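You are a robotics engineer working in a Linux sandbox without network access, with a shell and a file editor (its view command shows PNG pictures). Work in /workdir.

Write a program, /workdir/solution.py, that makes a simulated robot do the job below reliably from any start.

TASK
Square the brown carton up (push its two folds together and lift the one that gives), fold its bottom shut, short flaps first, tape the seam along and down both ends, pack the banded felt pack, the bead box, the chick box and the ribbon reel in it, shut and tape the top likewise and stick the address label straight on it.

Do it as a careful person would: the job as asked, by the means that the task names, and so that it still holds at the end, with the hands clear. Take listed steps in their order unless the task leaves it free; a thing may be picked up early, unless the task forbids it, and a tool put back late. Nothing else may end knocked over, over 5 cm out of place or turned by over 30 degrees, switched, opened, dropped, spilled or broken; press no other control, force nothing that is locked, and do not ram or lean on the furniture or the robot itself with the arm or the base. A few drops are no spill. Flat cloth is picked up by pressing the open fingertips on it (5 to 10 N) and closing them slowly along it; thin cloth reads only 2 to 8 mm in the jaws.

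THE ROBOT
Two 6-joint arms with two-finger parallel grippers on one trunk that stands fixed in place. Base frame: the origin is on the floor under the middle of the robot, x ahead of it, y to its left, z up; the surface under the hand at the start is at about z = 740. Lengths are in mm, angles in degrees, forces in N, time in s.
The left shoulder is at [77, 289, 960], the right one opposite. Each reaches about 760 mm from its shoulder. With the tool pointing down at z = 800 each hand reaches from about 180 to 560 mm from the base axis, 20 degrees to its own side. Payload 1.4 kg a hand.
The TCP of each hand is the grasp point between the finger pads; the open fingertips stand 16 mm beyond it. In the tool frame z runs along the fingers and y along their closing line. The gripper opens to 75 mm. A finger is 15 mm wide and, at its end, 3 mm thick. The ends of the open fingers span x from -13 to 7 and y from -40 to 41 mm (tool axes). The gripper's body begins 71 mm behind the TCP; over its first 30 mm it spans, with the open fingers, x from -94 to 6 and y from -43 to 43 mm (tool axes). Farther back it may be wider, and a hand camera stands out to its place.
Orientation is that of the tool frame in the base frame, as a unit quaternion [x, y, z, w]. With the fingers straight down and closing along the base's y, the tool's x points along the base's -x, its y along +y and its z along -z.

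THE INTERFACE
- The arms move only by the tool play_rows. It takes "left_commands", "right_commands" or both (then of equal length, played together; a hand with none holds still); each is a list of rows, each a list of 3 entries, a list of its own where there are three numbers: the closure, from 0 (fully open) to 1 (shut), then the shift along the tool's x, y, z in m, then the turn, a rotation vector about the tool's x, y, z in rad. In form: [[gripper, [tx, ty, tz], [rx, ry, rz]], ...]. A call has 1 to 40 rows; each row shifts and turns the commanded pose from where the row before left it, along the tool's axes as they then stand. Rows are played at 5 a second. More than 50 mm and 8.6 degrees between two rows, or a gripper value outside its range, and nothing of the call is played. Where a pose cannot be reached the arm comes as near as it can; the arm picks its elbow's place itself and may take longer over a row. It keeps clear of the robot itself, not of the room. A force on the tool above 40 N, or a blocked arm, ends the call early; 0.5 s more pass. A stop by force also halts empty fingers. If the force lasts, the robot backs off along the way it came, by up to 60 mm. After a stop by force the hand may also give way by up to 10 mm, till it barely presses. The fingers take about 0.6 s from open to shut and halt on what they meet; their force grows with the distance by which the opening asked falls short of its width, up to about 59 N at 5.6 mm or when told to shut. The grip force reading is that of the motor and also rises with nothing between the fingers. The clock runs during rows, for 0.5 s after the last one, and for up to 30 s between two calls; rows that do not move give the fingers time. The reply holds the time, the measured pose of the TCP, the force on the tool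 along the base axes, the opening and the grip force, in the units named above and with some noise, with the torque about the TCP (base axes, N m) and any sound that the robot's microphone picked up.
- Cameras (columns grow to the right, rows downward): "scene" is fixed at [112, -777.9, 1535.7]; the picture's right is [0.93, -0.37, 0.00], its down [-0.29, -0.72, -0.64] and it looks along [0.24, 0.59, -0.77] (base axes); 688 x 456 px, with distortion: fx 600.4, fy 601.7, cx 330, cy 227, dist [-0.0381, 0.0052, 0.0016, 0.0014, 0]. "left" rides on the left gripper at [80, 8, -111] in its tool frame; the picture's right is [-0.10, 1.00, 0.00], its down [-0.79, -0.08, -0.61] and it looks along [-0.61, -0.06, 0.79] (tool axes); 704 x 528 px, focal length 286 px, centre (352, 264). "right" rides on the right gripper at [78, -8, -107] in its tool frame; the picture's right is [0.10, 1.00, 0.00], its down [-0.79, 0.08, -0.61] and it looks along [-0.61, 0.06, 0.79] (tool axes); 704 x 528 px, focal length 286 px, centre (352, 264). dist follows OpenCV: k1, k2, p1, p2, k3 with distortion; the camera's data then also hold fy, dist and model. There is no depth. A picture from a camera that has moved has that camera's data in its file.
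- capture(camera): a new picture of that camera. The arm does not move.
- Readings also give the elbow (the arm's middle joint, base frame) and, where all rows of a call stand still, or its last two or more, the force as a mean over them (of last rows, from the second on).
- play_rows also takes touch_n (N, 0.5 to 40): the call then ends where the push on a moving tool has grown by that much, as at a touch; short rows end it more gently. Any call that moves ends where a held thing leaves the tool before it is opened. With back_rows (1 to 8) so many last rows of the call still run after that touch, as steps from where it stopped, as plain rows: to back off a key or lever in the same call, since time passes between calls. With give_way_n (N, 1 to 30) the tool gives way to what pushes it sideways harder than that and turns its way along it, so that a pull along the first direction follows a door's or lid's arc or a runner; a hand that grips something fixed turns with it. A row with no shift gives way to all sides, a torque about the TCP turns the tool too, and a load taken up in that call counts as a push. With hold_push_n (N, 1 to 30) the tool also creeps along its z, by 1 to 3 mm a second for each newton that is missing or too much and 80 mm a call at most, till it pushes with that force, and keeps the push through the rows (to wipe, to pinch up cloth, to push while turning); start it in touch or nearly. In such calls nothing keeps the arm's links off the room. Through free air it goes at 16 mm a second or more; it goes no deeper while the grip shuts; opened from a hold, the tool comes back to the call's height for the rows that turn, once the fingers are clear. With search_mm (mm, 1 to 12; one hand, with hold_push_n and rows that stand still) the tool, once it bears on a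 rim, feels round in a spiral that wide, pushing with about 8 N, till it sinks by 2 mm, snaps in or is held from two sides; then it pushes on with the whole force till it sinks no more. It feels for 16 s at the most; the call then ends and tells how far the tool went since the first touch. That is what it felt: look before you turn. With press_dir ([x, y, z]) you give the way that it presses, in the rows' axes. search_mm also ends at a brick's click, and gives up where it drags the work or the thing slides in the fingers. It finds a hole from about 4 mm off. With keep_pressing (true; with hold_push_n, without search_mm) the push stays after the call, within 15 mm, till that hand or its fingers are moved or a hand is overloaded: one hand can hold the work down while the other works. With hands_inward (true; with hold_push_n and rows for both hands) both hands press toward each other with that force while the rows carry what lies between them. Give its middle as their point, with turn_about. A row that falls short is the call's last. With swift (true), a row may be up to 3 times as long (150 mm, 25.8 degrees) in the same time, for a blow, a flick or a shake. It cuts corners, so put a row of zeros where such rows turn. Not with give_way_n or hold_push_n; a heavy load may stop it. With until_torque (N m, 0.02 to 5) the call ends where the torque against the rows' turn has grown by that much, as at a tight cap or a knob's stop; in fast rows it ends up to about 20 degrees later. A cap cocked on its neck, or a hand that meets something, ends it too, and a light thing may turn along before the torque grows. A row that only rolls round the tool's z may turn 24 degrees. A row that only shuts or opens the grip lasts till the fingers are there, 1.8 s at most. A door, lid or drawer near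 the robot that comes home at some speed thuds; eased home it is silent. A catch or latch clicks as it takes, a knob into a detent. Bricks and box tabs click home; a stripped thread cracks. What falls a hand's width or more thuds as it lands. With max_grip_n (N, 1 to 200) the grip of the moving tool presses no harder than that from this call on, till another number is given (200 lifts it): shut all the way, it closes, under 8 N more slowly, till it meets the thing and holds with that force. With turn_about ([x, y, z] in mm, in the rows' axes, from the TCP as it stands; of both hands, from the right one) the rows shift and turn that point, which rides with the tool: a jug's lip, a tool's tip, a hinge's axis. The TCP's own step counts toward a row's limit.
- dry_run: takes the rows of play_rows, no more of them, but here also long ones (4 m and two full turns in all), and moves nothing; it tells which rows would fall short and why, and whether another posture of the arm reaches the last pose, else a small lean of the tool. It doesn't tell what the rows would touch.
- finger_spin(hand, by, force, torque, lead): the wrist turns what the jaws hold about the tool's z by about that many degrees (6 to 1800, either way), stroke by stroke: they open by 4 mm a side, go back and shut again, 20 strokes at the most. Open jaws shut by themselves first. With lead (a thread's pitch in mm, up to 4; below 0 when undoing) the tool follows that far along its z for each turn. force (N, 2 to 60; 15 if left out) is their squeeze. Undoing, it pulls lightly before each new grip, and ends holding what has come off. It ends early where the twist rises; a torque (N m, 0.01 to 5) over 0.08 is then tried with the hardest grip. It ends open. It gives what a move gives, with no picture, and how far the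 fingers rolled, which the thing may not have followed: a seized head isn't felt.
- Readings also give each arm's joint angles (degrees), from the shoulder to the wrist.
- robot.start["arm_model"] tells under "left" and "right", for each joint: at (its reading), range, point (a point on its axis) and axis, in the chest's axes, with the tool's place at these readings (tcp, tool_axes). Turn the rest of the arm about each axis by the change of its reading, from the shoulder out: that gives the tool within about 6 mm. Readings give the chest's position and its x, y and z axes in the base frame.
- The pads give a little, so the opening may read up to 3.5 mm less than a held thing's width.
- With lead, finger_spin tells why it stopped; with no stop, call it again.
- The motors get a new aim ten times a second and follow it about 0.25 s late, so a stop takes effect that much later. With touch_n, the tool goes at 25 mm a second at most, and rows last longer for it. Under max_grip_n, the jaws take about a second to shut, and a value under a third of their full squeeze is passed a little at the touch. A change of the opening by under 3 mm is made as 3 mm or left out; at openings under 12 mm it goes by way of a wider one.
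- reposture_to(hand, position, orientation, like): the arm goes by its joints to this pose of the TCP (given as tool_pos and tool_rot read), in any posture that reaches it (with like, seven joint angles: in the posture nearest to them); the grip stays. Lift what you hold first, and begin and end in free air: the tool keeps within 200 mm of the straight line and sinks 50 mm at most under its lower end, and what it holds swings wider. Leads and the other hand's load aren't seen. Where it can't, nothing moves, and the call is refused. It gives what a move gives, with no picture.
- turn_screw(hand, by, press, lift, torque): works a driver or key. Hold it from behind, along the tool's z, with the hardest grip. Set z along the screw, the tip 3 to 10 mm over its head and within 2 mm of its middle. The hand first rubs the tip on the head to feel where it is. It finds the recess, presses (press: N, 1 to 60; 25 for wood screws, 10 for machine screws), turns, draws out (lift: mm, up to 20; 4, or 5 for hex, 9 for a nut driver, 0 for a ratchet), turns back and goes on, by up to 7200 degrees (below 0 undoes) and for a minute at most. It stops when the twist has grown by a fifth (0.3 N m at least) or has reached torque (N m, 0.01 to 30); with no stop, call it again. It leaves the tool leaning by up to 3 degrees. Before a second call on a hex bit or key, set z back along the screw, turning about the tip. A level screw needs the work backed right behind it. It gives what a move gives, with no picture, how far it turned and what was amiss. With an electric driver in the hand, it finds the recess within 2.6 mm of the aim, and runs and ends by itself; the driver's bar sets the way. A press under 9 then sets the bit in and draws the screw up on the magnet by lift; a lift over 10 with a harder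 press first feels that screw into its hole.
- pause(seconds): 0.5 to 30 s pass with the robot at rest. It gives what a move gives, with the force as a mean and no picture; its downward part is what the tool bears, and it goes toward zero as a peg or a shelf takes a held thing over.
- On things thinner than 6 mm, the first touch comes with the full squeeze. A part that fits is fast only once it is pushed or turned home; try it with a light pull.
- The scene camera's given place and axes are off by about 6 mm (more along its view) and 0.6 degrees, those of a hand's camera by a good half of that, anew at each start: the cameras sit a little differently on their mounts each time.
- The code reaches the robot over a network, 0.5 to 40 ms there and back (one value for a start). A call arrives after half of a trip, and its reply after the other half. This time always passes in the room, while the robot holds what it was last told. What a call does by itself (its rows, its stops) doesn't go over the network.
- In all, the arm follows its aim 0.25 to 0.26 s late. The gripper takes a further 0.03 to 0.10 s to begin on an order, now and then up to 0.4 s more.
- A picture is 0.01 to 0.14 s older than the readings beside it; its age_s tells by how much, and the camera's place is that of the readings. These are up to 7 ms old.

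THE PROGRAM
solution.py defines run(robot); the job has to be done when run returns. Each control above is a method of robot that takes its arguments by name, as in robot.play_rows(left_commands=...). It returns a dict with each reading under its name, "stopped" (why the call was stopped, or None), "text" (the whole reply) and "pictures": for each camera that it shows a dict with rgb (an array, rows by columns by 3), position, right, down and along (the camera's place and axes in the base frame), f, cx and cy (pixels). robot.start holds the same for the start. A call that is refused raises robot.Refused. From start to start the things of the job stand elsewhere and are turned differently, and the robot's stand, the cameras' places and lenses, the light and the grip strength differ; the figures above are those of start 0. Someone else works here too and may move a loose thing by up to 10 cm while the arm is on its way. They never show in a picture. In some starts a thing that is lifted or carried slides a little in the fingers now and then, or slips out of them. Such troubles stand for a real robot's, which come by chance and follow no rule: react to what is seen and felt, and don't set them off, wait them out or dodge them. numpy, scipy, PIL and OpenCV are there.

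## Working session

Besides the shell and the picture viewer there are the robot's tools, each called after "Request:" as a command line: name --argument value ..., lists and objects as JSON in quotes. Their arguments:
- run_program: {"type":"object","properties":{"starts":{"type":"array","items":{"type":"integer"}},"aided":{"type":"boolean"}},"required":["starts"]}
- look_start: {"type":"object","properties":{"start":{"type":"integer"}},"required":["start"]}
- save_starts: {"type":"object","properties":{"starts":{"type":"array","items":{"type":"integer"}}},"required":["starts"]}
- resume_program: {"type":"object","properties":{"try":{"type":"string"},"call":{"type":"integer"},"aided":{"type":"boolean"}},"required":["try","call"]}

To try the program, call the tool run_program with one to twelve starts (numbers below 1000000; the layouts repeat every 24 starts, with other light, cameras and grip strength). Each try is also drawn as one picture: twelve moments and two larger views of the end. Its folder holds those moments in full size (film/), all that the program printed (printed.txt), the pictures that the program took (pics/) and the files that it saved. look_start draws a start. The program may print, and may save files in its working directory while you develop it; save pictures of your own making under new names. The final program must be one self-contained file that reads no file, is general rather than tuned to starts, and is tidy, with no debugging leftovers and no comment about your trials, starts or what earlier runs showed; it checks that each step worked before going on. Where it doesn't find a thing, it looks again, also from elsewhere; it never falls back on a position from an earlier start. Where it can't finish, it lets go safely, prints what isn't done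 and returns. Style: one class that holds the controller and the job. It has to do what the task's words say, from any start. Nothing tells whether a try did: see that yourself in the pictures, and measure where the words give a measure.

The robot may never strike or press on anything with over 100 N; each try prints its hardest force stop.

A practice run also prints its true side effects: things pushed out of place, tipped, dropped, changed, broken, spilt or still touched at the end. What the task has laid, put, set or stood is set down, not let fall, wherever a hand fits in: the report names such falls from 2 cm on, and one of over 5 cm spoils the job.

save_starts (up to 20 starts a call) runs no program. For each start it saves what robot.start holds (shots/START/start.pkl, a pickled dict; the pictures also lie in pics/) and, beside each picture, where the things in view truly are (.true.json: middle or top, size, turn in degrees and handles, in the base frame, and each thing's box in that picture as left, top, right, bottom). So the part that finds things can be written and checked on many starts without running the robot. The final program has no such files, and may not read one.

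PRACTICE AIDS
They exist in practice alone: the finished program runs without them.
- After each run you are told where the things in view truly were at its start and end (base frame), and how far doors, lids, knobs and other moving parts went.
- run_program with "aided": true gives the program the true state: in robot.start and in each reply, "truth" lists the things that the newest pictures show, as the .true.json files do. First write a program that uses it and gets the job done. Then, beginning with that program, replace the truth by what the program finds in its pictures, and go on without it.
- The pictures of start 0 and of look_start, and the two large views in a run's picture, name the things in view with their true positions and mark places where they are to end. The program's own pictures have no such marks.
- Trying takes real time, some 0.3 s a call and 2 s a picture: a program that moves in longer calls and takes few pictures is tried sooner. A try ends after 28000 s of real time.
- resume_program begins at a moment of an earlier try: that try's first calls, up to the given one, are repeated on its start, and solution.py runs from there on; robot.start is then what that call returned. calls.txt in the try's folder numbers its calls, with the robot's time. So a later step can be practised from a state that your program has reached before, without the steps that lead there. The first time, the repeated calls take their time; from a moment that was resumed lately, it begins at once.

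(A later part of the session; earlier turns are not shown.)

```bash
cd /workdir; sed -n 150,260p dev.py; cat x3.py; cat src/30_control.py
```

```text
        if isinstance(s.robot,Mock): return
        try: super().check_gun()
        finally:
            p=s.reading['pictures']['right']; m=View('right',s.angles('right'),p,s.white['right']).mask('gun'); r=s.gun_sight
            P,R=s.pose('right',None,s.gun_in_hand[0]); G=R@s.gun_in_hand[1]; t=s.T['red tape gun']
            s.say('gun iou %.3f area %d %d shift'%((m&r).sum()/(m|r).sum(),r.sum(),m.sum()),f1(np.argwhere(m).mean(0)-np.argwhere(r).mean(0)) if m.any() else '', 'true',f0(G.T@(A(*t['centre'])-P)-A(-141.5,49.5,0)))
    def stays(s,name,hand,q):
        if isinstance(s.robot,Mock): return True
        r=super().stays(name,hand,q); s.say('stays',name,r,f1(s.pose(hand,q)[1].T@(s.pose(hand)[0]-s.pose(hand,q)[0]))); return r
    def squaring(s,*a):
        W=super().squaring(*a)
        return {h:{**w,'aims':w['q']} for h,w in W.items()} if isinstance(s.robot,Mock) and len(a[1])>10 else W
    def glance(s,name,hands): return True if isinstance(s.robot,Mock) else super().glance(name,hands)
    def locate(s,name):
        if isinstance(s.robot,Mock): s.overview(s.corners(name).mean(0)); return
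        try: return super().locate(name)
        finally:
            if name=='carton' and s.T: s.show(); print('          skew %.0f'%s.true_skew()) if abs(s.true_skew())>3 else 0
    def goods(s):
        c,B=upright(*s.true_box())
        s.say(*['%s %s %.0f%s;'%(n.split()[-2],f0(B.T@(A(*t['centre'])-c)+Z*(c[2]-740)),t['yaw']-arctan(B[1,0],B[0,0]),'' if n in s.fresh else '(old)') for n,t in s.T.items() if n.replace('banded ','') in GOODS])
    def true_things(s):
        for n,t in s.T.items():
            if 'size' in t and 'centre' in t and 'carton' not in n and 'label' not in n and 'gun' not in n: s.blocks[n.replace('banded ','')]=(A(*t['centre']),turn(Z,t['yaw']),A(*t['size'])/2)
        if 'address label' in s.T:
            t=s.T['address label']; R=turn(Z,t['yaw']); s.blocks['feeder']=(A(*t['centre'][:2],778)+R@A(0,15,0),R,A(60,72,40))
def guarded(f):
    def run(robot):
        try: f(robot)
        except Exception as e: print('FAIL',repr(e),[(f.name,f.lineno) for f in traceback.extract_tb(e.__traceback__)][3:])
    return run

def truth_places(k):
    "places of a layout from the survey fits or the true files"
    import json
    f=glob.glob('/workdir/st/lay%d.pk'%k)
    if f: return pickle.load(open(f[0],'rb'))
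    f=glob.glob('/workdir/runs/08[34]_start%d/fit.pk'%k)
    if f: E,R,_,inl=pickle.load(open(f[0],'rb')); return E,R,inl
class Blind(Dev):
    "mock with known places"
    def __init__(s,k): super().__init__(None,None,at=k%24); s.k=k; s.verbose=False
    def survey(s,V):
        E,R,inl=truth_places(s.k); s.corner=table_corner(inl>0); s.calibration=dict(E); s.error=dict(E)
        for n,p in R.items(): s.note(n,p)
        return {}
def go(g,first=0,last=99):
    for i,f in list(enumerate(g.steps()))[first:last]:
        t=time.process_time(); g.achieve(*f); g.dirty=True; g.save(); g.say('== step',i,f[0],'cpu %.0f'%(time.process_time()-t))
from dev import *
def rep(g,W):
    for h,w in W.items():
        R=g.pose(h,w['q'])[1]; print('  ',h,'cost %.1f'%w['cost'],'margin %.0f'%margin(w['aims']).min(),'z',f2(R[0,:,2]),f2(R[-1,:,2]),'x',f2(R[0,:,0]),f2(R[-1,:,0]),'steps',f0(angle_between(R[1:],R[:-1])))
def errs(g,W,k): return ' '.join(f0(g.pose(h,None,TIP)[0]-g.pose(h,W[h]['q'][k],TIP)[0])+f1(g.push(h,TIP)) for h in W)
def stand(x,y,az,z=864): return A(x,y,z),frame(Z,-heading(az))
def carry(g,start,goal,roll,ends,fine=True):
    t=time.time(); W=g.plan_carry(start,goal,roll,ends); rep(g,W); print('plan %.1f s'%(time.time()-t))
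    g.arrive(W,g.surroundings()+[whole_carton(start,ends)]); n=len(W['left']['q'])
    for ks in ([[1,2]]+[[k] for k in range(3,n-2)]+[[n-2,n-1]] if fine else [list(range(1,n))]):
        g.follow(W,ks,mm=10,deg=3.5); c,B=g.true_box(); print(*[f0(B.T@(g.pose(h,None,TIP)[0]-c)) for h in SIDE],errs(g,W,ks[-1]),end=''); g.show()
def why(g,hand,knots,point,opening,beside=None,touching=False,rigid=False):
    "which knots have no pose, and the best margins"
    able=True
    for i,k in enumerate(knots):
        q=g.solve(hand,k['place'],k['axes'],point).reshape(-1,6); room=np.minimum(margin(q),margin(g.loaded(hand,q,k.get('force',0*Z),point))); room=np.where(np.isfinite(k.get('dislike',0)+room),room,-99)
        ok=room>1.5; gap=np.full(len(q),-99.); ag=gap.copy()
        if ok.any():
            gap[ok]=g.clearance(hand,q[ok],k['blocks'],opening,touching)
            if beside is not None: ag[ok]=g.arms_gap(hand,q[ok],beside['q'][i] if isinstance(beside,dict) else beside,opening)
        fin=(gap>0)&((ag>ARMS_APART) if beside is not None else True); able=able&fin if rigid else fin
        print('   knot',i,'reach',ok.sum(),'free',(gap>0).sum(),'apart',fin.sum(),'rigid',able.sum(),'margin %.0f gap %.0f arms %.0f'%(room.max(),gap.max(),ag[gap>0].max() if (gap>0).any() else -99),f0(q[room.argmax()]))
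def explain(g):
    "make plan print why it fails"
    old=g.plan
    def plan(hand,knots,point,opening,beside=None,rigid=False,touching=False):
        w=old(hand,knots,point,opening,beside,rigid,touching)
        if w is None: print(' no way',hand); why(g,hand,knots,point,opening,beside,touching,rigid)
        return w
    g.plan=plan
def fold(g,box,names,steps,others,mock=False,fine=True,watch=30,w=30,along={},back=True):
    "steps: (deg, r, force, rise)"
    K={h:[hook_knot(box,names[h],d,r,f,g.surroundings()+open_carton(box,others),w,along.get(h,0),up) for d,r,f,up in steps] for h in names}
    t=time.time(); W=g.plan_both('fold',{h:dict(knots=K[h],point=TIP,opening=w,touching=True) for h in SIDE}) if len(names)==2 else {h:g.plan_one(h,'fold',K[h],TIP,w,touching=True) for h in names}
    W={h:W[h] for h in SIDE if h in W}; rep(g,W); print('plan %.1f s'%(time.time()-t))
    g.arrive(W,g.surroundings()+open_carton(box,{**{n:0 for n in FLAPS},**others})); n=len(steps)
    for ks in ([[k] for k in range(1,n)] if fine else [list(range(1,n))]):
        g.follow(W,ks); k=ks[-1]; print(steps[k][0],errs(g,W,k),end=''); c,B=g.show()
        if not mock and (np.linalg.norm(c-box[0])>watch or abs(B[:,0]@box[1][:,1])>.25): return False
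    return True
SHORT={'left':'left','right':'right'}; LONG={'left':'far','right':'near'}
def press(g,box,names,steps,others,mock=False,watch=30,w=0):
    "steps: (deg, r, force)"
    K={h:[fold_knot(box,names[h],d,r,f,.25,g.surroundings()+open_carton(box,{**others,**{n:max(d,0) for n in names.values()}})) for d,r,f in steps] for h in names}
    t=time.time(); W=g.plan_both('fold',{h:dict(knots=K[h],point=TIP,opening=w,touching=True) for h in SIDE})
    W={h:W[h] for h in SIDE if h in W}; rep(g,W); print('plan %.1f s'%(time.time()-t))
    g.arrive(W,g.surroundings()+open_carton(box,{**{n:0 for n in FLAPS},**others})); n=len(steps)
    for k in g.track(W,range(1,n)):
        print(steps[k][0],errs(g,W,k),end=''); c,B=g.show()
        if not mock and (np.linalg.norm(c-box[0])>watch or abs(B[:,0]@box[1][:,1])>.25): return None
    return W
def look(g,hand,target,dist=260,name=None,dirs=None,blocks=None):
    cam=A(80,0,-111); view=apply(ATTITUDES,unit(A(-.12,0,1)))
    w=g.plan_one(hand,'look',[dict(place=target-dist*view,axes=ATTITUDES,blocks=blocks or g.surroundings(),dislike=0 if dirs is None else 30*(1-view@unit(dirs)))],cam,g.opening[hand])
    g.travel({hand:w['q'][0]},blocks=blocks); return g.snap(hand,name)
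def cross(b): return upright(b[0],b[1][:,[1,0,2]])
def lie(g,name=None,crosswise=False):
    "truth of a lying carton in lying() axes"
    c,B=g.show(name); z=B[:,2]*np.sign(B[0,2]); y=B[:,0 if crosswise else 1]; y=-y*np.sign(y[2]); return c,np.column_stack([np.cross(y,z),y,z])
def loud(g):
    old=g.arrive
    def arrive(W,*a):
        if all('cost' in w for w in W.values()): rep(g,W)
        old(W,*a)
    g.arrive=arrive
def inspect(g,name='i'):
    "dev: pictures of both ends and the top of the carton"
    c,B=g.box; x=B[:,0]; I=[]
    for i,(hand,t,d,dist) in enumerate((('right',c+x*113,-x-.75*Z,210),('left',c-x*113,x-.9*Z,200),('left',c+48*Z,-Z-.1*Y,230))):
        try:
            g.park(OTHER[hand]); I.append(look(g,hand,t,dist,name+str(i),d)['rgb'][...,::-1])
        except Trouble as e: print('inspect',e)
    if INRUN and I: cv2.imwrite(name+'.png',np.hstack(I))
def log_roll(g,hook=None):
    old=g.roll
    def roll(lane,along,height,tilt,*a,**k):
        if hook: hook(old,lane,along,height,tilt,a,k)
        m=old(lane,along,height,tilt,*a,**k); c,B=lane['box']; p=g.pose('right',None,g.gun_in_hand[0])[0]
        g.say('%4d %3d %3d'%(along,height,tilt),'at',f1(B.T@(p-c)),'F',f1(lane['force']),'sh',f0(lane['shift']),g.reading['heard']); return m
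    g.roll=roll

class Packer:
    """The controller of both arms, and the job."""

    def __init__(self, robot):
        self.robot = robot
        self.reading = robot.start
        self.random = np.random.default_rng(0)
        self.calibration = {hand: np.zeros(15) for hand in SIDE}
        self.error = dict(self.calibration)
        self.white, self.own, self.places = {}, dict.fromkeys(SIDE, False), {}
        self.box = self.bends = self.corner = self.work = self.gun_home = self.gun_in_hand = self.gun_sight = self.way_back = None
        self.last_seen, self.lost, self.attempt, self.cramped = (None, None), [], 0, False
        self.aim = {hand: self.angles(hand) for hand in SIDE}
        self.sag = {hand: np.zeros(6) for hand in SIDE}
        self.opening = {hand: STROKE for hand in SIDE}
        self.held = dict.fromkeys(SIDE)
        self.load = dict.fromkeys(SIDE, NO_LOAD)
        self.blocks = {"table": (vec(500, 0, TABLE - 100), np.eye(3), vec(900, 1200, 100)),
                       "beam": BEAM, "mast": (vec(-20, 0, 1200), np.eye(3), vec(45, 45, 340))}

    # ------------------------------------------------------------------ kinematics

    def angles(self, hand):
        """The arm's joint angles as they read now."""
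        axes = Rotation.from_quat(self.reading[hand + "_tool_rot"]).as_matrix()
        fine = inverse(hand, np.array(self.reading[hand + "_tool_pos"], float), axes)
        coarse = np.delete(np.array(self.reading[hand + "_joint angles"], float), 2)
        return fine if np.abs(fine - coarse).max() < 1 else coarse

    def pose(self, hand, q=None, point=(0, 0, 0)):
        """Where a point of the tool truly is, and the tool's axes, at these joint readings or now."""
        q = self.angles(hand) if q is None else q
        position, axes = forward(hand, q + offsets(q, self.error[hand]))[:2]
        return position + self.error[hand][6:9] + apply(axes, point), axes

    def solve(self, hand, place, axes, point=(0, 0, 0)):
        """Joint readings that bring a point of the tool to a place."""
        position = place - apply(axes, point) - self.error[hand][6:9]
        q = inverse(hand, position, np.broadcast_to(axes, position.shape + (3,)))
        return q - offsets(q - self.error[hand][:6], self.error[hand])

    def jacobian(self, hand, q, point):
        """The point's motion (m) for a radian of each joint, one joint a row."""
        position, axes, (shoulder, elbow, wrist, neck), link = forward(hand, q + offsets(q, self.error[hand]))
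        place, side, across = position + apply(axes, point), SIDE[hand], link[..., 1]
        joints = ((-side * Z, vec(60, 300 * side, 0)), (across, shoulder), (across, elbow), (across, wrist),
                  (-side * link[..., 0], neck), (-side * axes[..., 2], neck))
        return np.stack([np.cross(axis, place - origin) for axis, origin in joints], -2) / 1000

    def loaded(self, hand, q, force, point):
        """The aim at which the soft arm stands at q while the point pushes with the force."""
        return q + np.degrees(apply(self.jacobian(hand, q, point), force) / STIFFNESS)

    def push(self, hand, point):
        """The force with which a point of the tool pushes, from how far the joints have given way."""
        q = self.angles(hand)
        weight = 1 / vec(6, 6, 6, 1, 1, 1)
        torque = STIFFNESS * np.radians(self.aim[hand] - self.sag[hand] - q)
        return np.linalg.lstsq(weight[:, None] * self.jacobian(hand, q, point), weight * torque, rcond=None)[0]

    # ------------------------------------------------------------------ planning

    def balls(self, hand, q, opening=None):
        """Centres and radii of the balls that fill the hand, its load and the arm."""
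        position, axes, (shoulder, elbow, wrist, neck), link = forward(hand, q + offsets(q, self.error[hand]))
        local = np.vstack([hand_balls(self.opening[hand] if opening is None else opening), self.load[hand]])
        arm = [neck + link @ vec(-63, 0, 0), neck + link @ vec(-55, 0, -45), wrist]
        arm += [wrist + (elbow - wrist) * share for share in (0.2, 0.4, 0.6, 0.8, 1)]
        arm += [elbow + (shoulder - elbow) * share for share in (0.25, 0.5)]
        centres = np.concatenate([position[..., None, :] + local[:, :3] @ np.swapaxes(axes, -1, -2),
                                  np.stack(arm, -2)], -2)
        return centres + self.error[hand][6:9], np.r_[local[:, 3], 36, 32, 42, [38] * 5, 40, 40]

    def clearance(self, hand, q, blocks, opening=None, touching=False):
        """The least gap to the blocks and to the robot; if the fingertips touch, the load may, and less counts as much near them.

        The robot keeps its hands off its beam as if they were open.
        """
        centres, radii = self.balls(hand, q, opening)
        gaps = block_gaps(centres, blocks) - radii
        if touching:
            behind = 16 - hand_balls(0)[:, 2]
            fingers = gaps[..., :len(behind)]
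            fingers[...] = np.where(behind < 5, 25, fingers * np.maximum(50 / behind, 1))
            gaps[..., len(behind):-10] = 25
        elbow, middle = centres[..., -3:-2, :], centres[..., -1:, :]
        upper_arm = elbow + (middle - elbow) * vec(0.8, 1.2, 1.6, 2, 2)[:, None] - times((0, 0, 0, 0, 55), Z)
        tips = self.pose(hand, q[..., None, :], OPEN_TIPS)[0]
        other_shoulder = vec(60, -300 * SIDE[hand], 0) + times((905, 960, 1015), Z)
        return np.min([gaps.min(-1), block_gaps(tips, [BEAM]).min(-1) - 5,
                       ball_gaps((centres[..., :-8, :], radii[:-8]), (upper_arm, np.full(5, 55))),
                       ball_gaps((centres, radii), (other_shoulder, np.full(3, 85)))], 0)

    def arms_gap(self, hand, q, other_q, opening=None, other_opening=None):
        return ball_gaps(self.balls(hand, q, opening), self.balls(OTHER[hand], other_q, other_opening))

    def surroundings(self, *without):
        return [block for name, block in self.blocks.items() if not name.startswith(without)]

    def within_reach(self, *without):
        """The surroundings for a hand that has to go as far out as it can; what stands at the back leans away from it."""
        centre, axes, half = self.blocks["back"]
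        return self.surroundings("back", *without) + [(centre + 70 * X, axes, half)]

    def forget(self, *names):
        self.blocks = {name: block for name, block in self.blocks.items() if not name.startswith(names)}
< truncated lines 237-257 >
... dict) else None)
                index, cost = index[gap > ARMS_APART], (cost + np.maximum(55 - gap, 0) ** 2 / 150)[gap > ARMS_APART]
            if not len(index):
                return None
            before = np.zeros(len(index), int)
            if total is not None:
                last, last_q = trail[-1][:2]
                a, b = q[index], last_q
                step = ((a * a).sum(1)[:, None] + (b * b).sum(1) - 2 * a @ b.T) / 300
                step = np.where(index[:, None] == last, step, np.inf if rigid else step + step ** 2 / 8 + 0.3) + total
                before, cost = step.argmin(1), cost + step.min(1)
            total = cost
            trail.append((index, q[index], before))
            if rigid:
                able = np.isin(np.arange(len(q)), index)
        choice, indices, way = total.argmin(), [], []
        for index, q, before in trail[::-1]:
            indices, way, choice = [index[choice]] + indices, [q[choice]] + way, before[choice]
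        force = np.array([knot.get("force", 0 * Z) for knot in knots])
        return dict(q=np.array(way), aims=self.loaded(hand, np.array(way), force, point), index=indices[0],
                    cost=total.min(), opening=opening)

    def plan_one(self, hand, what, knots, point, opening, **manner):
        way = self.plan(hand, knots, point, opening, self.angles(OTHER[hand]), **manner)
        if way is None:
            raise NoWay(f"the {hand} hand finds no way to {what}")
        return way

    def plan_both(self, what, tasks):
        """Ways for both hands that keep clear of each other; a task holds the arguments of plan."""
        pairs = []
        for hand in SIDE:
            first = self.plan(hand, **tasks[hand])
            second = first and self.plan(OTHER[hand], beside=first, **tasks[OTHER[hand]])
            if second:
                pairs.append({hand: first, OTHER[hand]: second})
        if not pairs:
            raise NoWay(f"the hands find no way to {what}")
        return min(pairs, key=lambda pair: sum(way["cost"] for way in pair.values()))

    def route(self, hand, goal, other_q, blocks, opening):
        """Knots of a way through free air from where the arm is to the goal, or None."""

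        def gaps(q):
            return np.minimum(self.clearance(hand, q, blocks, opening), self.arms_gap(hand, q, other_q, opening) - ARMS_APART + 15)

        def way_out(q):
            position, axes = self.pose(hand, q)
            ends = self.solve(hand, position + 55 * np.vstack([-axes[:, 2], Z, unit(self.random.normal(size=(60, 3)))]), axes)
            room = np.minimum(gaps(q + (ends - q) * vec(0.15, 0.3, 0.5, 1)[:, None, None]), 40).sum(0)
            return ends[np.argmax(np.where(margin(ends) > min(3, margin(q)), room, -np.inf))] if gaps(q) < 28 else q

        def rate(vias):
            knots = np.concatenate([np.broadcast_to(first, (len(vias), 1, 6)), vias, np.broadcast_to(last, (len(vias), 1, 6))], 1)
            legs = np.diff(knots, axis=1)
            gap = gaps(knots[:, :-1, None] + legs[:, :, None] * np.linspace(0, 1, 10, endpoint=False)[:, None])
            length = np.linalg.norm(legs * vec(2, 2, 1.5, 1, 1, 0.7), axis=-1)
            crowding = (np.maximum(35 - gap, 0) ** 2).mean(2) * (length + 3) / 150
            return (length + crowding).sum(1) + 30 * np.maximum(least + 8 - gap.min((1, 2)), 0)

        start = self.angles(hand)
        if gaps(blend([start, goal], np.linspace(0, 1, 60))).min() > min(28, gaps(np.array([start, goal])).min() - 1):
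            return np.array([goal])
        first, last = way_out(start), way_out(goal)
        least = min(10, gaps(np.array([first, last])).min() - 8)
        for attempt in range(6):
            vias = blend([first, last], vec(0.25, 0.5, 0.75))
            for spread in (22 + 8 * attempt, 20, 14, 14, 9, 9, 6, 6, 4):
                noise = self.random.normal(size=(32, 3, 6)) * 0.6 + self.random.normal(size=(32, 1, 6)) * 0.8
                noise *= self.random.random((32, 3, 1)) * (self.random.random((32, 1, 6)) < 0.7)
                trials = np.clip(np.vstack([[vias], vias + spread * noise]), LOWEST + 5, HIGHEST - 5)
                vias = trials[rate(trials).argmin()]
            knots = np.vstack([first, vias, last])
            if gaps(blend(knots, np.linspace(0, 4, 150))).min() > least:
                return np.vstack([knots, goal])
        return None

    # ------------------------------------------------------------------ moving

    def call(self, name, **arguments):
        reply = getattr(self.robot, name)(**arguments)
        self.reading = {**self.reading, "heard": None, **reply}
        return reply

    def play(self, ways, openings=None, mm=10.0, deg=3.0, **manner):
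        """Take the arms' aims through knots, knot by knot together; tells whether they got through."""
        for hand in ways:
            self.opening[hand] = (openings or {}).get(hand, self.opening[hand])
        knots = {hand: np.vstack([self.aim[hand], way]) for hand, way in ways.items()}
        count = max(len(way) for way in knots.values()) - 1
        fine = np.linspace(0, count, 24 * count + 1)
        effort = np.full(len(fine) - 1, 1e-4)
        for hand, way in knots.items():
            q = blend(way, fine * (len(way) - 1) / count)
            position, axes = forward(hand, q)[:2]
            effort = np.max([effort, np.linalg.norm(np.diff(position, axis=0), axis=1) / mm,
                             angle_between(axes[1:], axes[:-1]) / deg, np.abs(np.diff(q, axis=0)).max(1) / 10], 0)
        effort = np.r_[0, np.cumsum(effort)]
        steps = np.interp(np.linspace(0, effort[-1], int(np.ceil(effort[-1])) + 1), effort, fine)
        first = 0
        while first < len(steps) - 1:
            commands, ends = {}, {}
            for hand, way in knots.items():
                q = np.vstack([self.aim[hand], blend(way, steps[first + 1:first + 41] * (len(way) - 1) / count)])
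                commands[hand + "_commands"], ends[hand] = self.rows(hand, q), q[-1]
            reading = self.call("play_rows", **commands, **manner)
            if not reading["stopped"] and not any("out of reach" in key for key in reading):
                self.aim.update(ends)
                first += 40
                continue
            self.aim = {hand: self.angles(hand) for hand in SIDE}
            self.set_commands()
            slip = re.search(r"row (\d+) \((\w+) hand\): the held thing left", reading["stopped"] or "")
            if not slip or self.held.get(slip.group(2)):
                if slip:
                    name = self.lose(slip.group(2))
                    self.lost += [name] * (name in self.places)
                    raise Trouble(f"the {name} has slipped out of the fingers")
                return False
            first += int(slip.group(1)) - 1
        return True

    def rest(self, hand, q):
        """The aims at which an arm stands at these joint angles without pushing."""
        if self.held[hand] and self.held[hand][0] == "gun":
            point, held = self.gun_in_hand
            return within_ranges(self.loaded(hand, q, GUN_WEIGHT * Z, point + held @ GUN_MASS))
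        return within_ranges(q + self.sag[hand])

    def set_commands(self):
        """Rows count from the commanded pose, which isn't known after a stop: command both arms to stay where they are."""
        for hand in SIDE:
            aim = self.rest(hand, self.angles(hand))
            position, axes = forward(hand, aim)[:2]
            with suppress(self.robot.Refused):
                reading = self.call("reposture_to", hand=hand, position=position.tolist(), like=np.insert(aim, 2, 0).tolist(),
                                    orientation=Rotation.from_matrix(axes).as_quat().tolist())
                self.aim[hand] = self.angles(hand) if reading["stopped"] else aim

    def rows(self, hand, q):
        """Rows of play_rows that lead through these joint angles."""
        position, axes = forward(hand, q)[:2]
        back = np.swapaxes(axes[:-1], 1, 2)
        shifts = apply(back, np.diff(position, axis=0)) / 1000
        turns = Rotation.from_matrix(back @ axes[1:]).as_rotvec()
        closure = float(1 - self.opening[hand] / STROKE)
        return [[closure, s.tolist(), t.tolist()] for s, t in zip(shifts, turns)]

    def hold(self, hand, name, grip=None, load=NO_LOAD):
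        """Note what a hand has taken; the grip is the thing's pose in the tool's frame, the load its balls."""
        self.held[hand], self.load[hand] = (name, grip), load
        self.forget(name)

    def lose(self, hand):
        """Note that a hand is empty again and tell what it held, which counts as being where it was till it has been seen."""
        name, _ = self.held[hand] or (None, None)
        self.held[hand], self.load[hand] = None, NO_LOAD
        if name in self.places:
            self.note(name, self.places[name])
        return name

    def let_go(self, hand, opening):
        self.lose(hand)
        self.jaws(hand, opening, max_grip_n=200)

    def jaws(self, hand, opening, **manner):
        """Open or shut the jaws and tell how wide they stand."""
        self.opening[hand] = opening
        row = [float(1 - opening / STROKE), [0, 0, 0], [0, 0, 0]]
        return self.call("play_rows", **{hand + "_commands": [row] * 2}, **manner)[hand + "_grip_width"]

    def travel(self, goals, openings=None, blocks=None, mm=40.0, deg=7.5):
        """Take one arm or both through free air to new joint angles."""
        blocks = blocks or self.surroundings()
        openings = {hand: (openings or {}).get(hand, self.opening[hand]) for hand in goals}
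        widest = {hand: max(openings[hand], self.opening[hand]) for hand in goals}
        for order in (list(goals), list(goals)[::-1])[:len(goals)]:
            places, ways = {hand: self.angles(hand) for hand in SIDE}, {}
            for hand in order:
                ways[hand] = self.route(hand, goals[hand], places[OTHER[hand]], blocks, widest[hand])
                places[hand] = goals[hand]
            if all(way is not None for way in ways.values()):
                break
        else:
            raise NoWay("there is no free way for the arms")
        moves = [{hand: way} for hand, way in ways.items()]
        if len(ways) == 2:
            both = [blend(np.vstack([self.aim[hand], ways[hand]]), np.linspace(0, len(ways[hand]), 40)) for hand in SIDE]
            if self.arms_gap("left", *both, widest["left"], widest["right"]).min() > ARMS_APART:
                moves = [ways]
        for move in moves:
            if not self.play(move, openings, mm, deg):
                raise Trouble("an arm was stopped on its way")

    def lift_off(self, hand, shift):
        position, axes = self.pose(hand)
        self.play({hand: self.solve(hand, position + np.array([10 * Z, shift]), axes) + self.sag[hand]}, mm=15)

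    def draw_back(self, hand):
        """Ease an arm and take it out of what it was at: back along its fingers, then up."""
        position, axes = self.pose(hand)
        way = self.solve(hand, position + np.vstack([0 * Z, 25 * (Z - axes[:, 2]) + times(range(0, 200, 25), Z)]), axes)
        clear = self.clearance(hand, way, self.surroundings()) > 25
        last = np.argmax(np.r_[clear[:-1] | (margin(way[1:]) < 2), True])
        self.play({hand: self.rest(hand, way[:last + 1])}, mm=15)

    def park(self, *hands):
        goals = {hand: PARKED for hand in hands if np.abs(self.aim[hand] - PARKED).max() > 2}
        if goals:
            self.travel(goals)

    def arrive(self, ways, blocks=None):
        """Travel to the first knots of planned ways and learn how far the arms sag there."""
        self.travel({hand: way["q"][0] + self.sag[hand] for hand, way in ways.items()},
                    {hand: way["opening"] for hand, way in ways.items()}, blocks)
        for hand in ways:
            self.sag[hand] += 0.7 * (self.aim[hand] - self.angles(hand) - self.sag[hand])

    def best_hand(self, planner):
        """The cheaper of the two hands' ways."""
        ways = {hand: planner(hand) for hand in SIDE}
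        hand = min(SIDE, key=lambda hand: ways[hand]["cost"] if ways[hand] else np.inf)
        return {hand: ways[hand]}

    def begin(self, name, planner):
        ways = planner()
        if not all(ways.values()):
            raise NoWay(f"the hands find no way to the {name}")
        self.park(*[hand for hand in SIDE if hand not in ways and not self.held[hand]])
        self.arrive(ways)
        return ways

    def approach(self, name, planner):
        """Go to the start of ways to a thing and look at it from there; tells the ways for where it is then."""
        ways = self.begin(name, planner)
        for _ in range(4):
            before = self.corners(name)
            if not self.glance(name, ways):
                if "carton" in name:
                    raise Trouble("the carton isn't where it was")
                self.locate(name)
            elif name == "carton":
                return ways
            ways = self.begin(name, planner)
            if np.linalg.norm(self.corners(name) - before, axis=1).max() < 15:
                return ways
        raise Trouble(f"the {name} doesn't stay put")

    def settle(self, hand, q, mm=12.0, deg=4.0):
        """Go to joint angles and make up once for how far the arm falls short of them."""
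        for _ in range(2):
            self.play({hand: [q + self.sag[hand]]}, mm=mm, deg=deg)
            self.sag[hand] = self.sag[hand] + 0.8 * (q - self.angles(hand))

    def follow(self, ways, knots, mm=8.0, deg=3.0, trim=None, opening=None):
        """Go through some knots of planned ways, with their forces."""
        aims = {hand: within_ranges(way["aims"][list(knots)] + self.sag[hand] + (trim or {}).get(hand, 0)) for hand, way in ways.items()}
        if not self.play(aims, None if opening is None else dict.fromkeys(ways, opening), mm, deg):
            raise Trouble("an arm was stopped at its work")

    def track(self, ways, knots, trim=None, gain=0.8, most=14.0, within=np.inf, **manner):
        """Follow planned ways knot by knot, making up for forces that differ from the planned ones.

        A knot is tried up to three times, till the fingertips have come within some distance of it.
        """
        trim = trim or {hand: np.zeros(6) for hand in ways}
        for number in knots:
            for _ in range(3):
                self.follow(ways, [number], trim=trim, **manner)
                for hand, way in ways.items():
                    if np.linalg.norm(self.push(hand, TIP)) < most:
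                        trim[hand] = trim[hand] + gain * (way["q"][number] - self.angles(hand))
                if all(np.linalg.norm(self.pose(hand, point=TIP)[0] - self.pose(hand, way["q"][number], TIP)[0]) < within
                       for hand, way in ways.items()):
                    break
        return trim
```

```bash
cd /workdir; cat src/50_turn.py | sed -n 1,190p
```

```text
    # ------------------------------------------------------------------ turning the carton

    def flight(self, start, goal, roll, ends, size):
        """Poses (share of the way, centre, axes) in which the carton goes clear of the table, rolling about its x."""
        (centre, axes), (end_centre, end_axes) = start, goal
        swing = Rotation.from_matrix(end_axes @ (axes @ turn(X, roll)).T).as_rotvec()
        path = [(share, centre + (end_centre - centre) * share,
                 Rotation.from_rotvec(swing * share).as_matrix() @ axes @ turn(X, roll * share))
                for share in np.linspace(0, 1, 3 + int(abs(roll) / 18))]
        lifts = [TABLE + 20 - lowest_point(whole_carton(box, ends, size)) for _, *box in path]
        return [(share, c + Z * lift, a) for lift, (share, c, a) in zip(lifts, path)]

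    def plan_stand(self, hand, start, goal, ends, size, bend=28.0):
        """A way on which one hand takes the lying carton by its upper near flap and stands it up.

        The hand comes from above, so the jaws first bend the flap up; the carton follows as it is lifted.
        """
        centre, axes = start
        hinge = vec(0, CARD / 2 - size[1], -HALF_HEIGHT)
        tilted = axes @ turn(X, -bend)
        taken = centre + axes @ hinge - tilted @ hinge, tilted
        slant, side, along = combinations(range(-72, 73, 6), (1, -1), (-30, -15, 0, 15, 30))
        fingers = times(cos(slant), Z) + times(sin(slant), X)
        grip = frame(fingers, times(side, np.cross(Y, fingers)))
        point = hinge - (FLAP - 12) * Z + times(along, X)
        steps = ([(taken[0] + rise * Z, tilted, back, start) for rise, back in ((-18, 60), (-16, -12), (6, -12))]
                 + [(c, a, 0, (c, a)) for _, c, a in self.flight(taken, goal, bend - 90, ends, size)]
                 + [(goal[0] - 3 * Z, goal[1], 0, goal), (*goal, 50, goal)])
        knots = [dict(place=c + apply(a, point - back * fingers), axes=a @ grip, dislike=np.abs(along) / 60,
                      blocks=self.surroundings("carton") + tube(box, hinge, ends, size)) for c, a, back, box in steps]
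        return self.plan(hand, knots, 0 * Z, 64, PARKED, rigid=True)

    def take_flap(self, hand):
        self.hold(hand, "flap")
        if not 0.8 < self.jaws(hand, 0) < 8:
            raise Trouble("the fingers missed the flap")

    def stand_up(self, goal, ends, size):
        """Stand the lying carton up; its poses go with the size, which tells whether it lies lengthwise or crosswise."""
        twist = turn(Z, -90 * (size is CROSSWISE))
        ways = self.approach("carton", lambda: self.best_hand(
            lambda hand: self.plan_stand(hand, (self.box[0], self.box[1] @ twist), goal, ends, size)))
        (hand, way), = ways.items()
        last = len(way["q"]) - 1
        self.follow(ways, [1, 2])
        self.take_flap(hand)
        self.expect(upright(goal[0], goal[1] @ twist.T), OPEN, self.bends[1:5])
        self.follow(ways, range(3, last), mm=12, deg=4)
        self.let_go(hand, 30)
        self.follow(ways, [last], mm=12)
        self.locate("carton")

    def stand_bottom_up(self):
        """Stand the open carton where it is to be shut, or so far short of that as its lower end needs to pass the feeder."""
        if self.cramped:
            first_way(self.veer, (-1, 1))
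        short = min(self.gap(["feeder"], [patch((*self.work, WORK_AZIMUTH), -140, 140, 130)]), 0)
        place = self.work + LAG + short * heading(WORK_AZIMUTH - 90)[:2]
        self.stand_up(standing(place, WORK_AZIMUTH, HALF_HEIGHT + FLAP + 3), (FLAP, FLAP), OUTSIDE)

    def stand_top_up(self):
        self.stand_up(standing(PACKING[:2], PACKING[2] - 90, HALF_HEIGHT + 5), (FLAP, 2), CROSSWISE)

    def plan_squeeze(self, start, path, spot, squeeze):
        """Ways on which the fingertips hold the tall carton by its long walls while it goes through some poses.

        The poses are crosswise, each with the weight that a hand bears. The fingers hold only with their ends, so they
        have to point nearly straight at the walls.
        """
        steps = ([(*start, 0, gap, force) for gap, force in ((18, 0), (3, 0), (0, squeeze))] + [(*pose, 0, squeeze) for pose in path]
                 + [(*path[-1], gap, 0) for gap in (3, 28)])
        knots = {hand: [] for hand in SIDE}
        for centre, axes, weight, gap, force in steps:
            blocks = self.surroundings("carton") + [whole_carton((centre, axes), (FLAP, 40), CROSSWISE + 40 * Y)]
            for hand in SIDE:
                out = -SIDE[hand] * axes[:, 0]
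                knot = press_knot(centre + out * (CROSSWISE[0] + gap) + axes @ spot, out, force, blocks,
                                  ATTITUDES[ATTITUDES[:, :, 2] @ out < -cos(36)])
                knots[hand].append({**knot, "force": knot["force"] + weight * Z, "dislike": 8 * knot["dislike"]})
        return self.plan_both("squeeze the carton", {hand: dict(knots=knots[hand], point=TIP, opening=0, touching=True) for hand in SIDE})

    def lay_down(self):
        """Both hands lift the carton left of its middle, so that it turns by its own weight, and set it on its right end."""
        self.tidy(self.work_zones(self.work))
        self.bring(self.work, WORK_AZIMUTH + 4)
        start = crosswise(self.box)

        def planner(azimuth):
            goal = lying(self.work + vec(40, -10), azimuth, CROSSWISE)
            path = [(*pose, 0.5) for _, *pose in self.flight(start, goal, -90, (FLAP, 2), CROSSWISE)]
            return goal, self.plan_squeeze(start, path + [(goal[0] - 2 * Z, goal[1], 0)], vec(0, -55, -5), 8)

        goal, ways = first_way(planner, (80, 70, 90, 60))
        self.approach("carton", lambda: ways)
        self.expect((goal[0], goal[1] @ turn(Z, 90)), SHUT, OPEN)
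        self.follow(ways, range(1, len(ways["left"]["q"])), mm=8, deg=3.5)
        self.locate("carton")

    # ------------------------------------------------------------------ sliding the standing carton

    def plan_shift(self, hand, poses):
        """A way on which one hand takes the carton by a flap that stands up, and slides it; a function gives its poses."""
        folds = dict(zip(FLAPS, self.bends[1:5]))
        slant, side = combinations(range(-60, 61, 6), (1, -1))
        knots = []
        for share, back in [(0, 65), (0, 0), (0.33, 0), (0.67, 0), (1, 0), (1, 65)]:
            box, places, tools = poses(share), [], []
            for name in (name for name in FLAPS if folds[name] < 30):
                point, normal = on_flap(box, name, folds[name], FLAP - 14, off=0)
                fingers = times(cos(slant), unit(crease(box, name)[0] - point)) + times(sin(slant), np.cross(Z, crease(box, name)[1]))
                places.append(point - back * fingers)
                tools.append(frame(fingers, times(side, np.cross(normal, fingers))))
            knots.append(dict(place=np.vstack(places), axes=np.vstack(tools), dislike=np.tile(np.abs(slant) / 40, len(tools)),
                              blocks=self.surroundings("carton") + open_carton(box, folds)))
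        return self.plan(hand, knots, 0 * Z, 40, PARKED, rigid=True)

    def shift(self, place, swing):
        """Slide the carton to a place and turn it: by a flap if one stands up, else by its walls or on its top."""
        centre, axes = self.box

        def poses(share, height=0.0):
            return centre + share * vec(*place - centre[:2], 0) + height * Z, turn(Z, share * swing) @ axes

        if min(self.bends[1:5]) < 30:
            ways = self.approach("carton", lambda: self.best_hand(lambda hand: self.plan_shift(hand, poses)))
            hand, = ways
            self.settle(hand, ways[hand]["q"][1])
            self.take_flap(hand)
            self.follow(ways, [2, 3, 4], mm=10)
            self.let_go(hand, 40)
            self.follow(ways, [5], mm=15)
        elif min(self.bends[5:]) < 30:
            path = [(*crosswise(poses(share)), 0) for share in (0.33, 0.67, 1)]
            ways = first_way(lambda along: self.plan_squeeze(crosswise(self.box), path, vec(0, along, -10), 5), (-30, 0, -60, 30))
            self.follow(self.approach("carton", lambda: ways), range(1, 8))
        else:
            self.follow(self.approach("carton", lambda: self.plan_drag(
                lambda share: poses(share, HALF_HEIGHT + CARD / 2), TOP_ARMS, 11, 75)), range(1, 8))
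        self.expect(poses(1), self.bends[1:5], self.bends[5:], self.bends[0])
        self.locate("carton")

    def prod(self, spot, out, poses):
        """Push the carton with one hand at a spot of its outside, so that it goes through the poses that a function gives."""
        knots = []
        for share, gap, rise in ((0, 40, 150), (0, 25, 0), (0, 4, 0), (0.5, 0, 0), (1, 0, 0), (1, 25, 0), (1, 40, 150)):
            centre, axes = poses(share)
            blocks = self.surroundings("carton") + placed(panels(0, self.bends[1:5], self.bends[5:]), centre, axes)
            knots.append(press_knot(centre + axes @ (spot + gap * out) + rise * Z, axes @ out, 1.5 * (gap == 0), blocks))
        self.follow(self.approach("carton", lambda: self.best_hand(
            lambda hand: self.plan(hand, knots, TIP, 0, PARKED, touching=True))), range(1, 7), mm=12)
        self.expect(poses(1), self.bends[1:5], self.bends[5:], self.bends[0])
        self.locate("carton")

    def nudge(self, place):
        """Push the standing carton toward a place by the middle of the wall that faces away from it."""
        centre, axes = self.box
        way = axes.T @ vec(*place - centre[:2], 0)
        out = min((X, -X, Y, -Y), key=lambda out: out @ way)
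        self.prod(out * OUTSIDE, out, lambda share: (centre + share * axes @ out * (out @ way), axes))

    def swivel(self, place, swing):
        """Turn the standing carton about one end by a push on a long wall near the other, if may be toward a place."""
        centre, axes = self.box

        def push(end):
            arm, out = 110 * end * axes[:, 0], -end * np.sign(swing) * Y
            self.prod(vec(90 * end, 0, -30) + out * OUTSIDE, out,
                      lambda share: (centre - arm + turn(Z, share * swing) @ arm, turn(Z, share * swing) @ axes))

        first_way(push, sorted((1, -1), key=lambda end: end * swing * axes[:2, 1] @ (centre[:2] - place)))

    def veer(self, end):
        """Push the lying carton low down by a flap at its near or far end, so that the near end turns to the left."""
        centre, axes = self.box
        arm = 190 * end * axes[:, 2]
        self.prod(vec(-end * OUTSIDE[0], 52, 95 * end), -end * X,
                  lambda share: (centre - arm + turn(Z, -15 * share) @ arm, turn(Z, -15 * share) @ axes))

    def bring(self, place, azimuth):
        """Bring the carton toward a place unless it is near enough; where the hands found no way it has to be nearer."""
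        for _ in range(4):
            centre, axes = self.box
            distance, swing = np.linalg.norm(place - centre[:2]), (azimuth - arctan(axes[1, 0], axes[0, 0]) + 90) % 180 - 90
            far, askew = distance / 28, abs(swing) / 10
            if max(far, askew) > (0.4 if self.cramped else 1):
                moves = [partial(self.shift, centre[:2] + share * (place - centre[:2]), share * swing) for share in (1, 0.5)]
                pushes = [partial(self.nudge, place)] * int(far > 1) + [partial(self.swivel, place, swing)] * int(askew > 0.4)
                with suppress(NoWay):
                    first_way(lambda move: move(), moves + (pushes if far > askew else pushes[::-1]))
```

```bash
cd /workdir; cat src/27_goods.py; grep -n "MATCH =\|MATCH," src/*.py | head; python3 - <<'E'
import sys; sys.path.insert(0,'/workdir')
from x3 import *
for k in range(24):
    E,R,inl=truth_places(k); c=table_corner(inl>0)
    print(k,f0(c),' '.join(n.split()[0]+f0(p[:2]) for n,p in R.items()))
E
head -c 1500 runs/138_start34/calls.txt; cat runs/138_start34/printed.txt | head -20; cat rs.sh
```

```text
# The goods: half their sizes, and for each its side of the carton, how far out it lies and what it lies on.
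GOODS = {"felt pack": vec(55.5, 26.5, 13), "bead box": vec(35, 22.5, 14), "chick box": vec(42.5, 20, 17.5),
         "ribbon reel": vec(27, 27, 12)}
STOWAGE = {"felt pack": (1, 31, None), "bead box": (1, 35, "felt pack"), "chick box": (-1, 37, None),
           "ribbon reel": (-1, 33, "chick box")}
FLOOR, MOST_LEAN, STORE = 7.0, 52, vec(370, 130)
DOWN = frame(-Z, X)


def filled(half):
    """Balls (x, y, z, radius) that fill a flat block."""
    reach = half[:2] - half[2]
    x, y = combinations(np.linspace(-reach[0], reach[0], 4), (-reach[1], reach[1]))
    return np.column_stack([x, y, 0 * x, 0 * x + half[2]])


def spins(half):
    """The turns after which a thing lies as before."""
    return np.arange(0, 360, 15 if half[0] == half[1] else 180)


# The label: how far the fingertips reach on to it, how much its free part droops, and its place on the carton.
PINCH, DROOP, LABEL_SPOT = 14.0, 13.0, vec(0, -28, HALF_HEIGHT + CARD / 2)
LABEL_BALLS = np.array([(x, y, z, 22) for x in (-25, 25) for y, z in ((0, 40), (-12, 95), (12, 95))], float)


def label_knot(label, grips, pitch, place, blocks):
    """A knot at which the fingertips hold the label by its faces, at a place in its level axes; the jaws slope down."""
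    centre, axes = label
    return dict(place=centre + apply(axes, place), axes=axes @ turn(X, -pitch) @ grips, blocks=blocks)
src/28_sight.py:13:FAIR_MATCH, GOOD_MATCH, SURE_MATCH = 0.5, 0.8, 0.93
0 [148 328] flat[300 -189] gun[512 -606] feeder[518 106] ribbon[185 201] felt[348 177] bead[233 41] chick[382 22]
1 [264 384] flat[446 -100] gun[627 -555] feeder[631 161] ribbon[428 284] felt[301 247] bead[385 136] chick[642 31]
2 [212 340] flat[370 -120] gun[647 -484] feeder[598 152] ribbon[301 122] felt[417 117] bead[401 247] chick[578 -41]
3 [148 284] flat[408 -252] gun[510 -657] feeder[517 57] ribbon[251 -5] felt[373 185] bead[193 180] chick[331 -28]
4 [256 388] flat[430 -145] gun[705 -552] feeder[643 84] ribbon[331 325] felt[493 294] bead[321 70] chick[484 145]
5 [304 380] flat[474 -164] gun[661 -586] feeder[686 224] ribbon[408 103] felt[504 74] bead[504 184] chick[652 -23]
6 [248 336] flat[526 -141] gun[685 -604] feeder[641 116] ribbon[326 7] felt[489 227] bead[326 169] chick[436 45]
7 [256 328] flat[375 -190] gun[637 -552] feeder[661 36] ribbon[442 53] felt[414 216] bead[343 60] chick[559 159]
8 [192 336] flat[382 -252] gun[602 -606] feeder[582 133] ribbon[291 -35] felt[277 216] bead[237 64] chick[434 65]
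9 [196 384] flat[422 -136] gun[635 -490] feeder[584 170] ribbon[513 51] felt[429 166] bead[305 71] chick[301 196]
10 [144 236] flat[372 -269] gun[515 -693] feeder[513 14] ribbon[362 38] felt[252 110] bead[513 -123] chick[389 -80]
11 [296 340] flat[439 -237] gun[720 -501] feeder[675 159] ribbon[348 88] felt[511 173] bead[505 41] chick[659 -24]
12 [160 232] flat[443 -227] gun[545 -677] feeder[506 31] ribbon[383 -45] felt[368 140] bead[254 -114] chick[216 36]
13 [200 388] flat[383 -96] gun[565 -549] feeder[565 165] ribbon[271 268] felt[248 102] bead[349 109] chick[422 85]
14 [296 240] flat[446 -241] gun[665 -692] feeder[663 20] ribbon[362 108] felt[540 22] bead[577 135] chick[460 120]
15 [304 232] flat[510 -320] gun[684 -735] feeder[685 39] ribbon[366 145] felt[526 61] bead[434 -50] chick[578 -130]
16 [304 280] flat[493 -270] gun[716 -562] feeder[687 33] ribbon[383 173] felt[536 163] bead[389 -65] chick[459 31]
17 [260 332] flat[551 -207] gun[668 -565] feeder[629 179] ribbon[395 200] felt[443 70] bead[335 5] chick[618 31]
18 [144 332] flat[373 -201] gun[529 -567] feeder[540 96] ribbon[307 205] felt[357 59] bead[215 247] chick[259 52]
19 [304 456] flat[506 -78] gun[685 -473] feeder[701 179] ribbon[370 353] felt[485 291] bead[379 99] chick[358 217]
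20 [252 276] flat[437 -280] gun[613 -662] feeder[622 51] ribbon[285 150] felt[464 122] bead[555 -121] chick[321 42]
21 [200 332] flat[396 -183] gun[516 -650] feeder[571 110] ribbon[395 220] felt[287 88] bead[420 108] chick[388 -14]
22 [240 284] flat[436 -311] gun[614 -697] feeder[634 78] ribbon[446 21] felt[591 -100] bead[332 -88] chick[438 211]
23 [264 288] flat[570 -205] gun[671 -606] feeder[638 91] ribbon[302 174] felt[413 180] bead[403 -74] chick[358 23]
1 1.6 s play_rows
2 2.7 s play_rows
3 2.7 s capture
4 4.7 s play_rows
5 4.7 s capture
6 7.0 s play_rows
7 7.0 s capture
8 10.0 s play_rows
9 10.0 s capture
10 13.4 s play_rows
11 13.4 s capture
12 18.5 s play_rows
13 18.5 s capture
14 20.7 s play_rows
15 20.7 s capture
16 24.4 s play_rows
17 24.5 s capture
18 30.9 s play_rows
19 30.9 s capture
20 32.8 s play_rows
21 34.9 s play_rows
22 34.9 s capture
23 36.4 s play_rows
24 36.5 s capture
25 37.8 s play_rows
26 37.8 s capture
27 41.0 s play_rows
28 41.0 s capture
29 44.5 s play_rows
30 44.5 s capture
31 47.5 s play_rows
32 47.5 s capture
33 49.5 s play_rows
34 49.5 s capture
35 52.5 s play_rows
36 52.5 s capture
37 55.9 s play_rows
38 55.9 s capture
39 72.5 s play_rows
40 75.1 s play_rows
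41 75.1 s capture
42 75.9 s play_rows
43 77.0 s play_rows
44 77.8 s play_rows
45 79.1 s play_rows
46 79.8 s play_rows
47 79.8 s capture
48 81.4 s play_rows
49 82.2 s play_rows
50 82.9 s play_rows
51 84.2 s play_rows
52 85.0 s reposture_to
53 85.7 s reposture_to
54 89.8 s play_rows
55 89.8 s capture
56 89.9 s capture
57 92.4 s play_rows
58 97.1 s play_rows
59 97.1 s capture
60 103.6 s play_rows
61 103.6 s capture
62 103.6 s capture
63 104.6 s play_rows
64 105.3 s play_rows
65 106.0 s play_rows
66 106.8 s reposture_to
67 107.5 s reposture_to
68 109.2 s play_rows
69 109.2 s capture
70 109.2 s capture
71 113.7 s play_rows
72 116.0 s play_rows
73 116.0 s capture
74 116.8 s play_rows
75 118.0 s play_rows
76 118.7 s play_rows
77 120.0 s play_rows
78#!/bin/bash
# rs.sh RUN : short report
for d in /workdir/runs/$1_start*; do echo "--- ${d##*_}: $(grep '== step' $d/log.txt | tail -1 | cut -c1-50)"
grep -E 'survey|Trouble|FAIL|!!|label true|askew|False' $d/log.txt | grep -vE "heard': '[a-z, ]*'}|[0-9]  .'stops so far" | sed -E 's/; the commanded.*//; s/Trouble while trying to //; s/(survey).*/\1&/; s/survey(survey.*)/\1/' | awk '/survey/{gsub(/ \[[^]]*\]/,"")}1' | cut -c1-190 | uniq -c | sed 's/^ *1 //' | head -${2:-14}; done
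```

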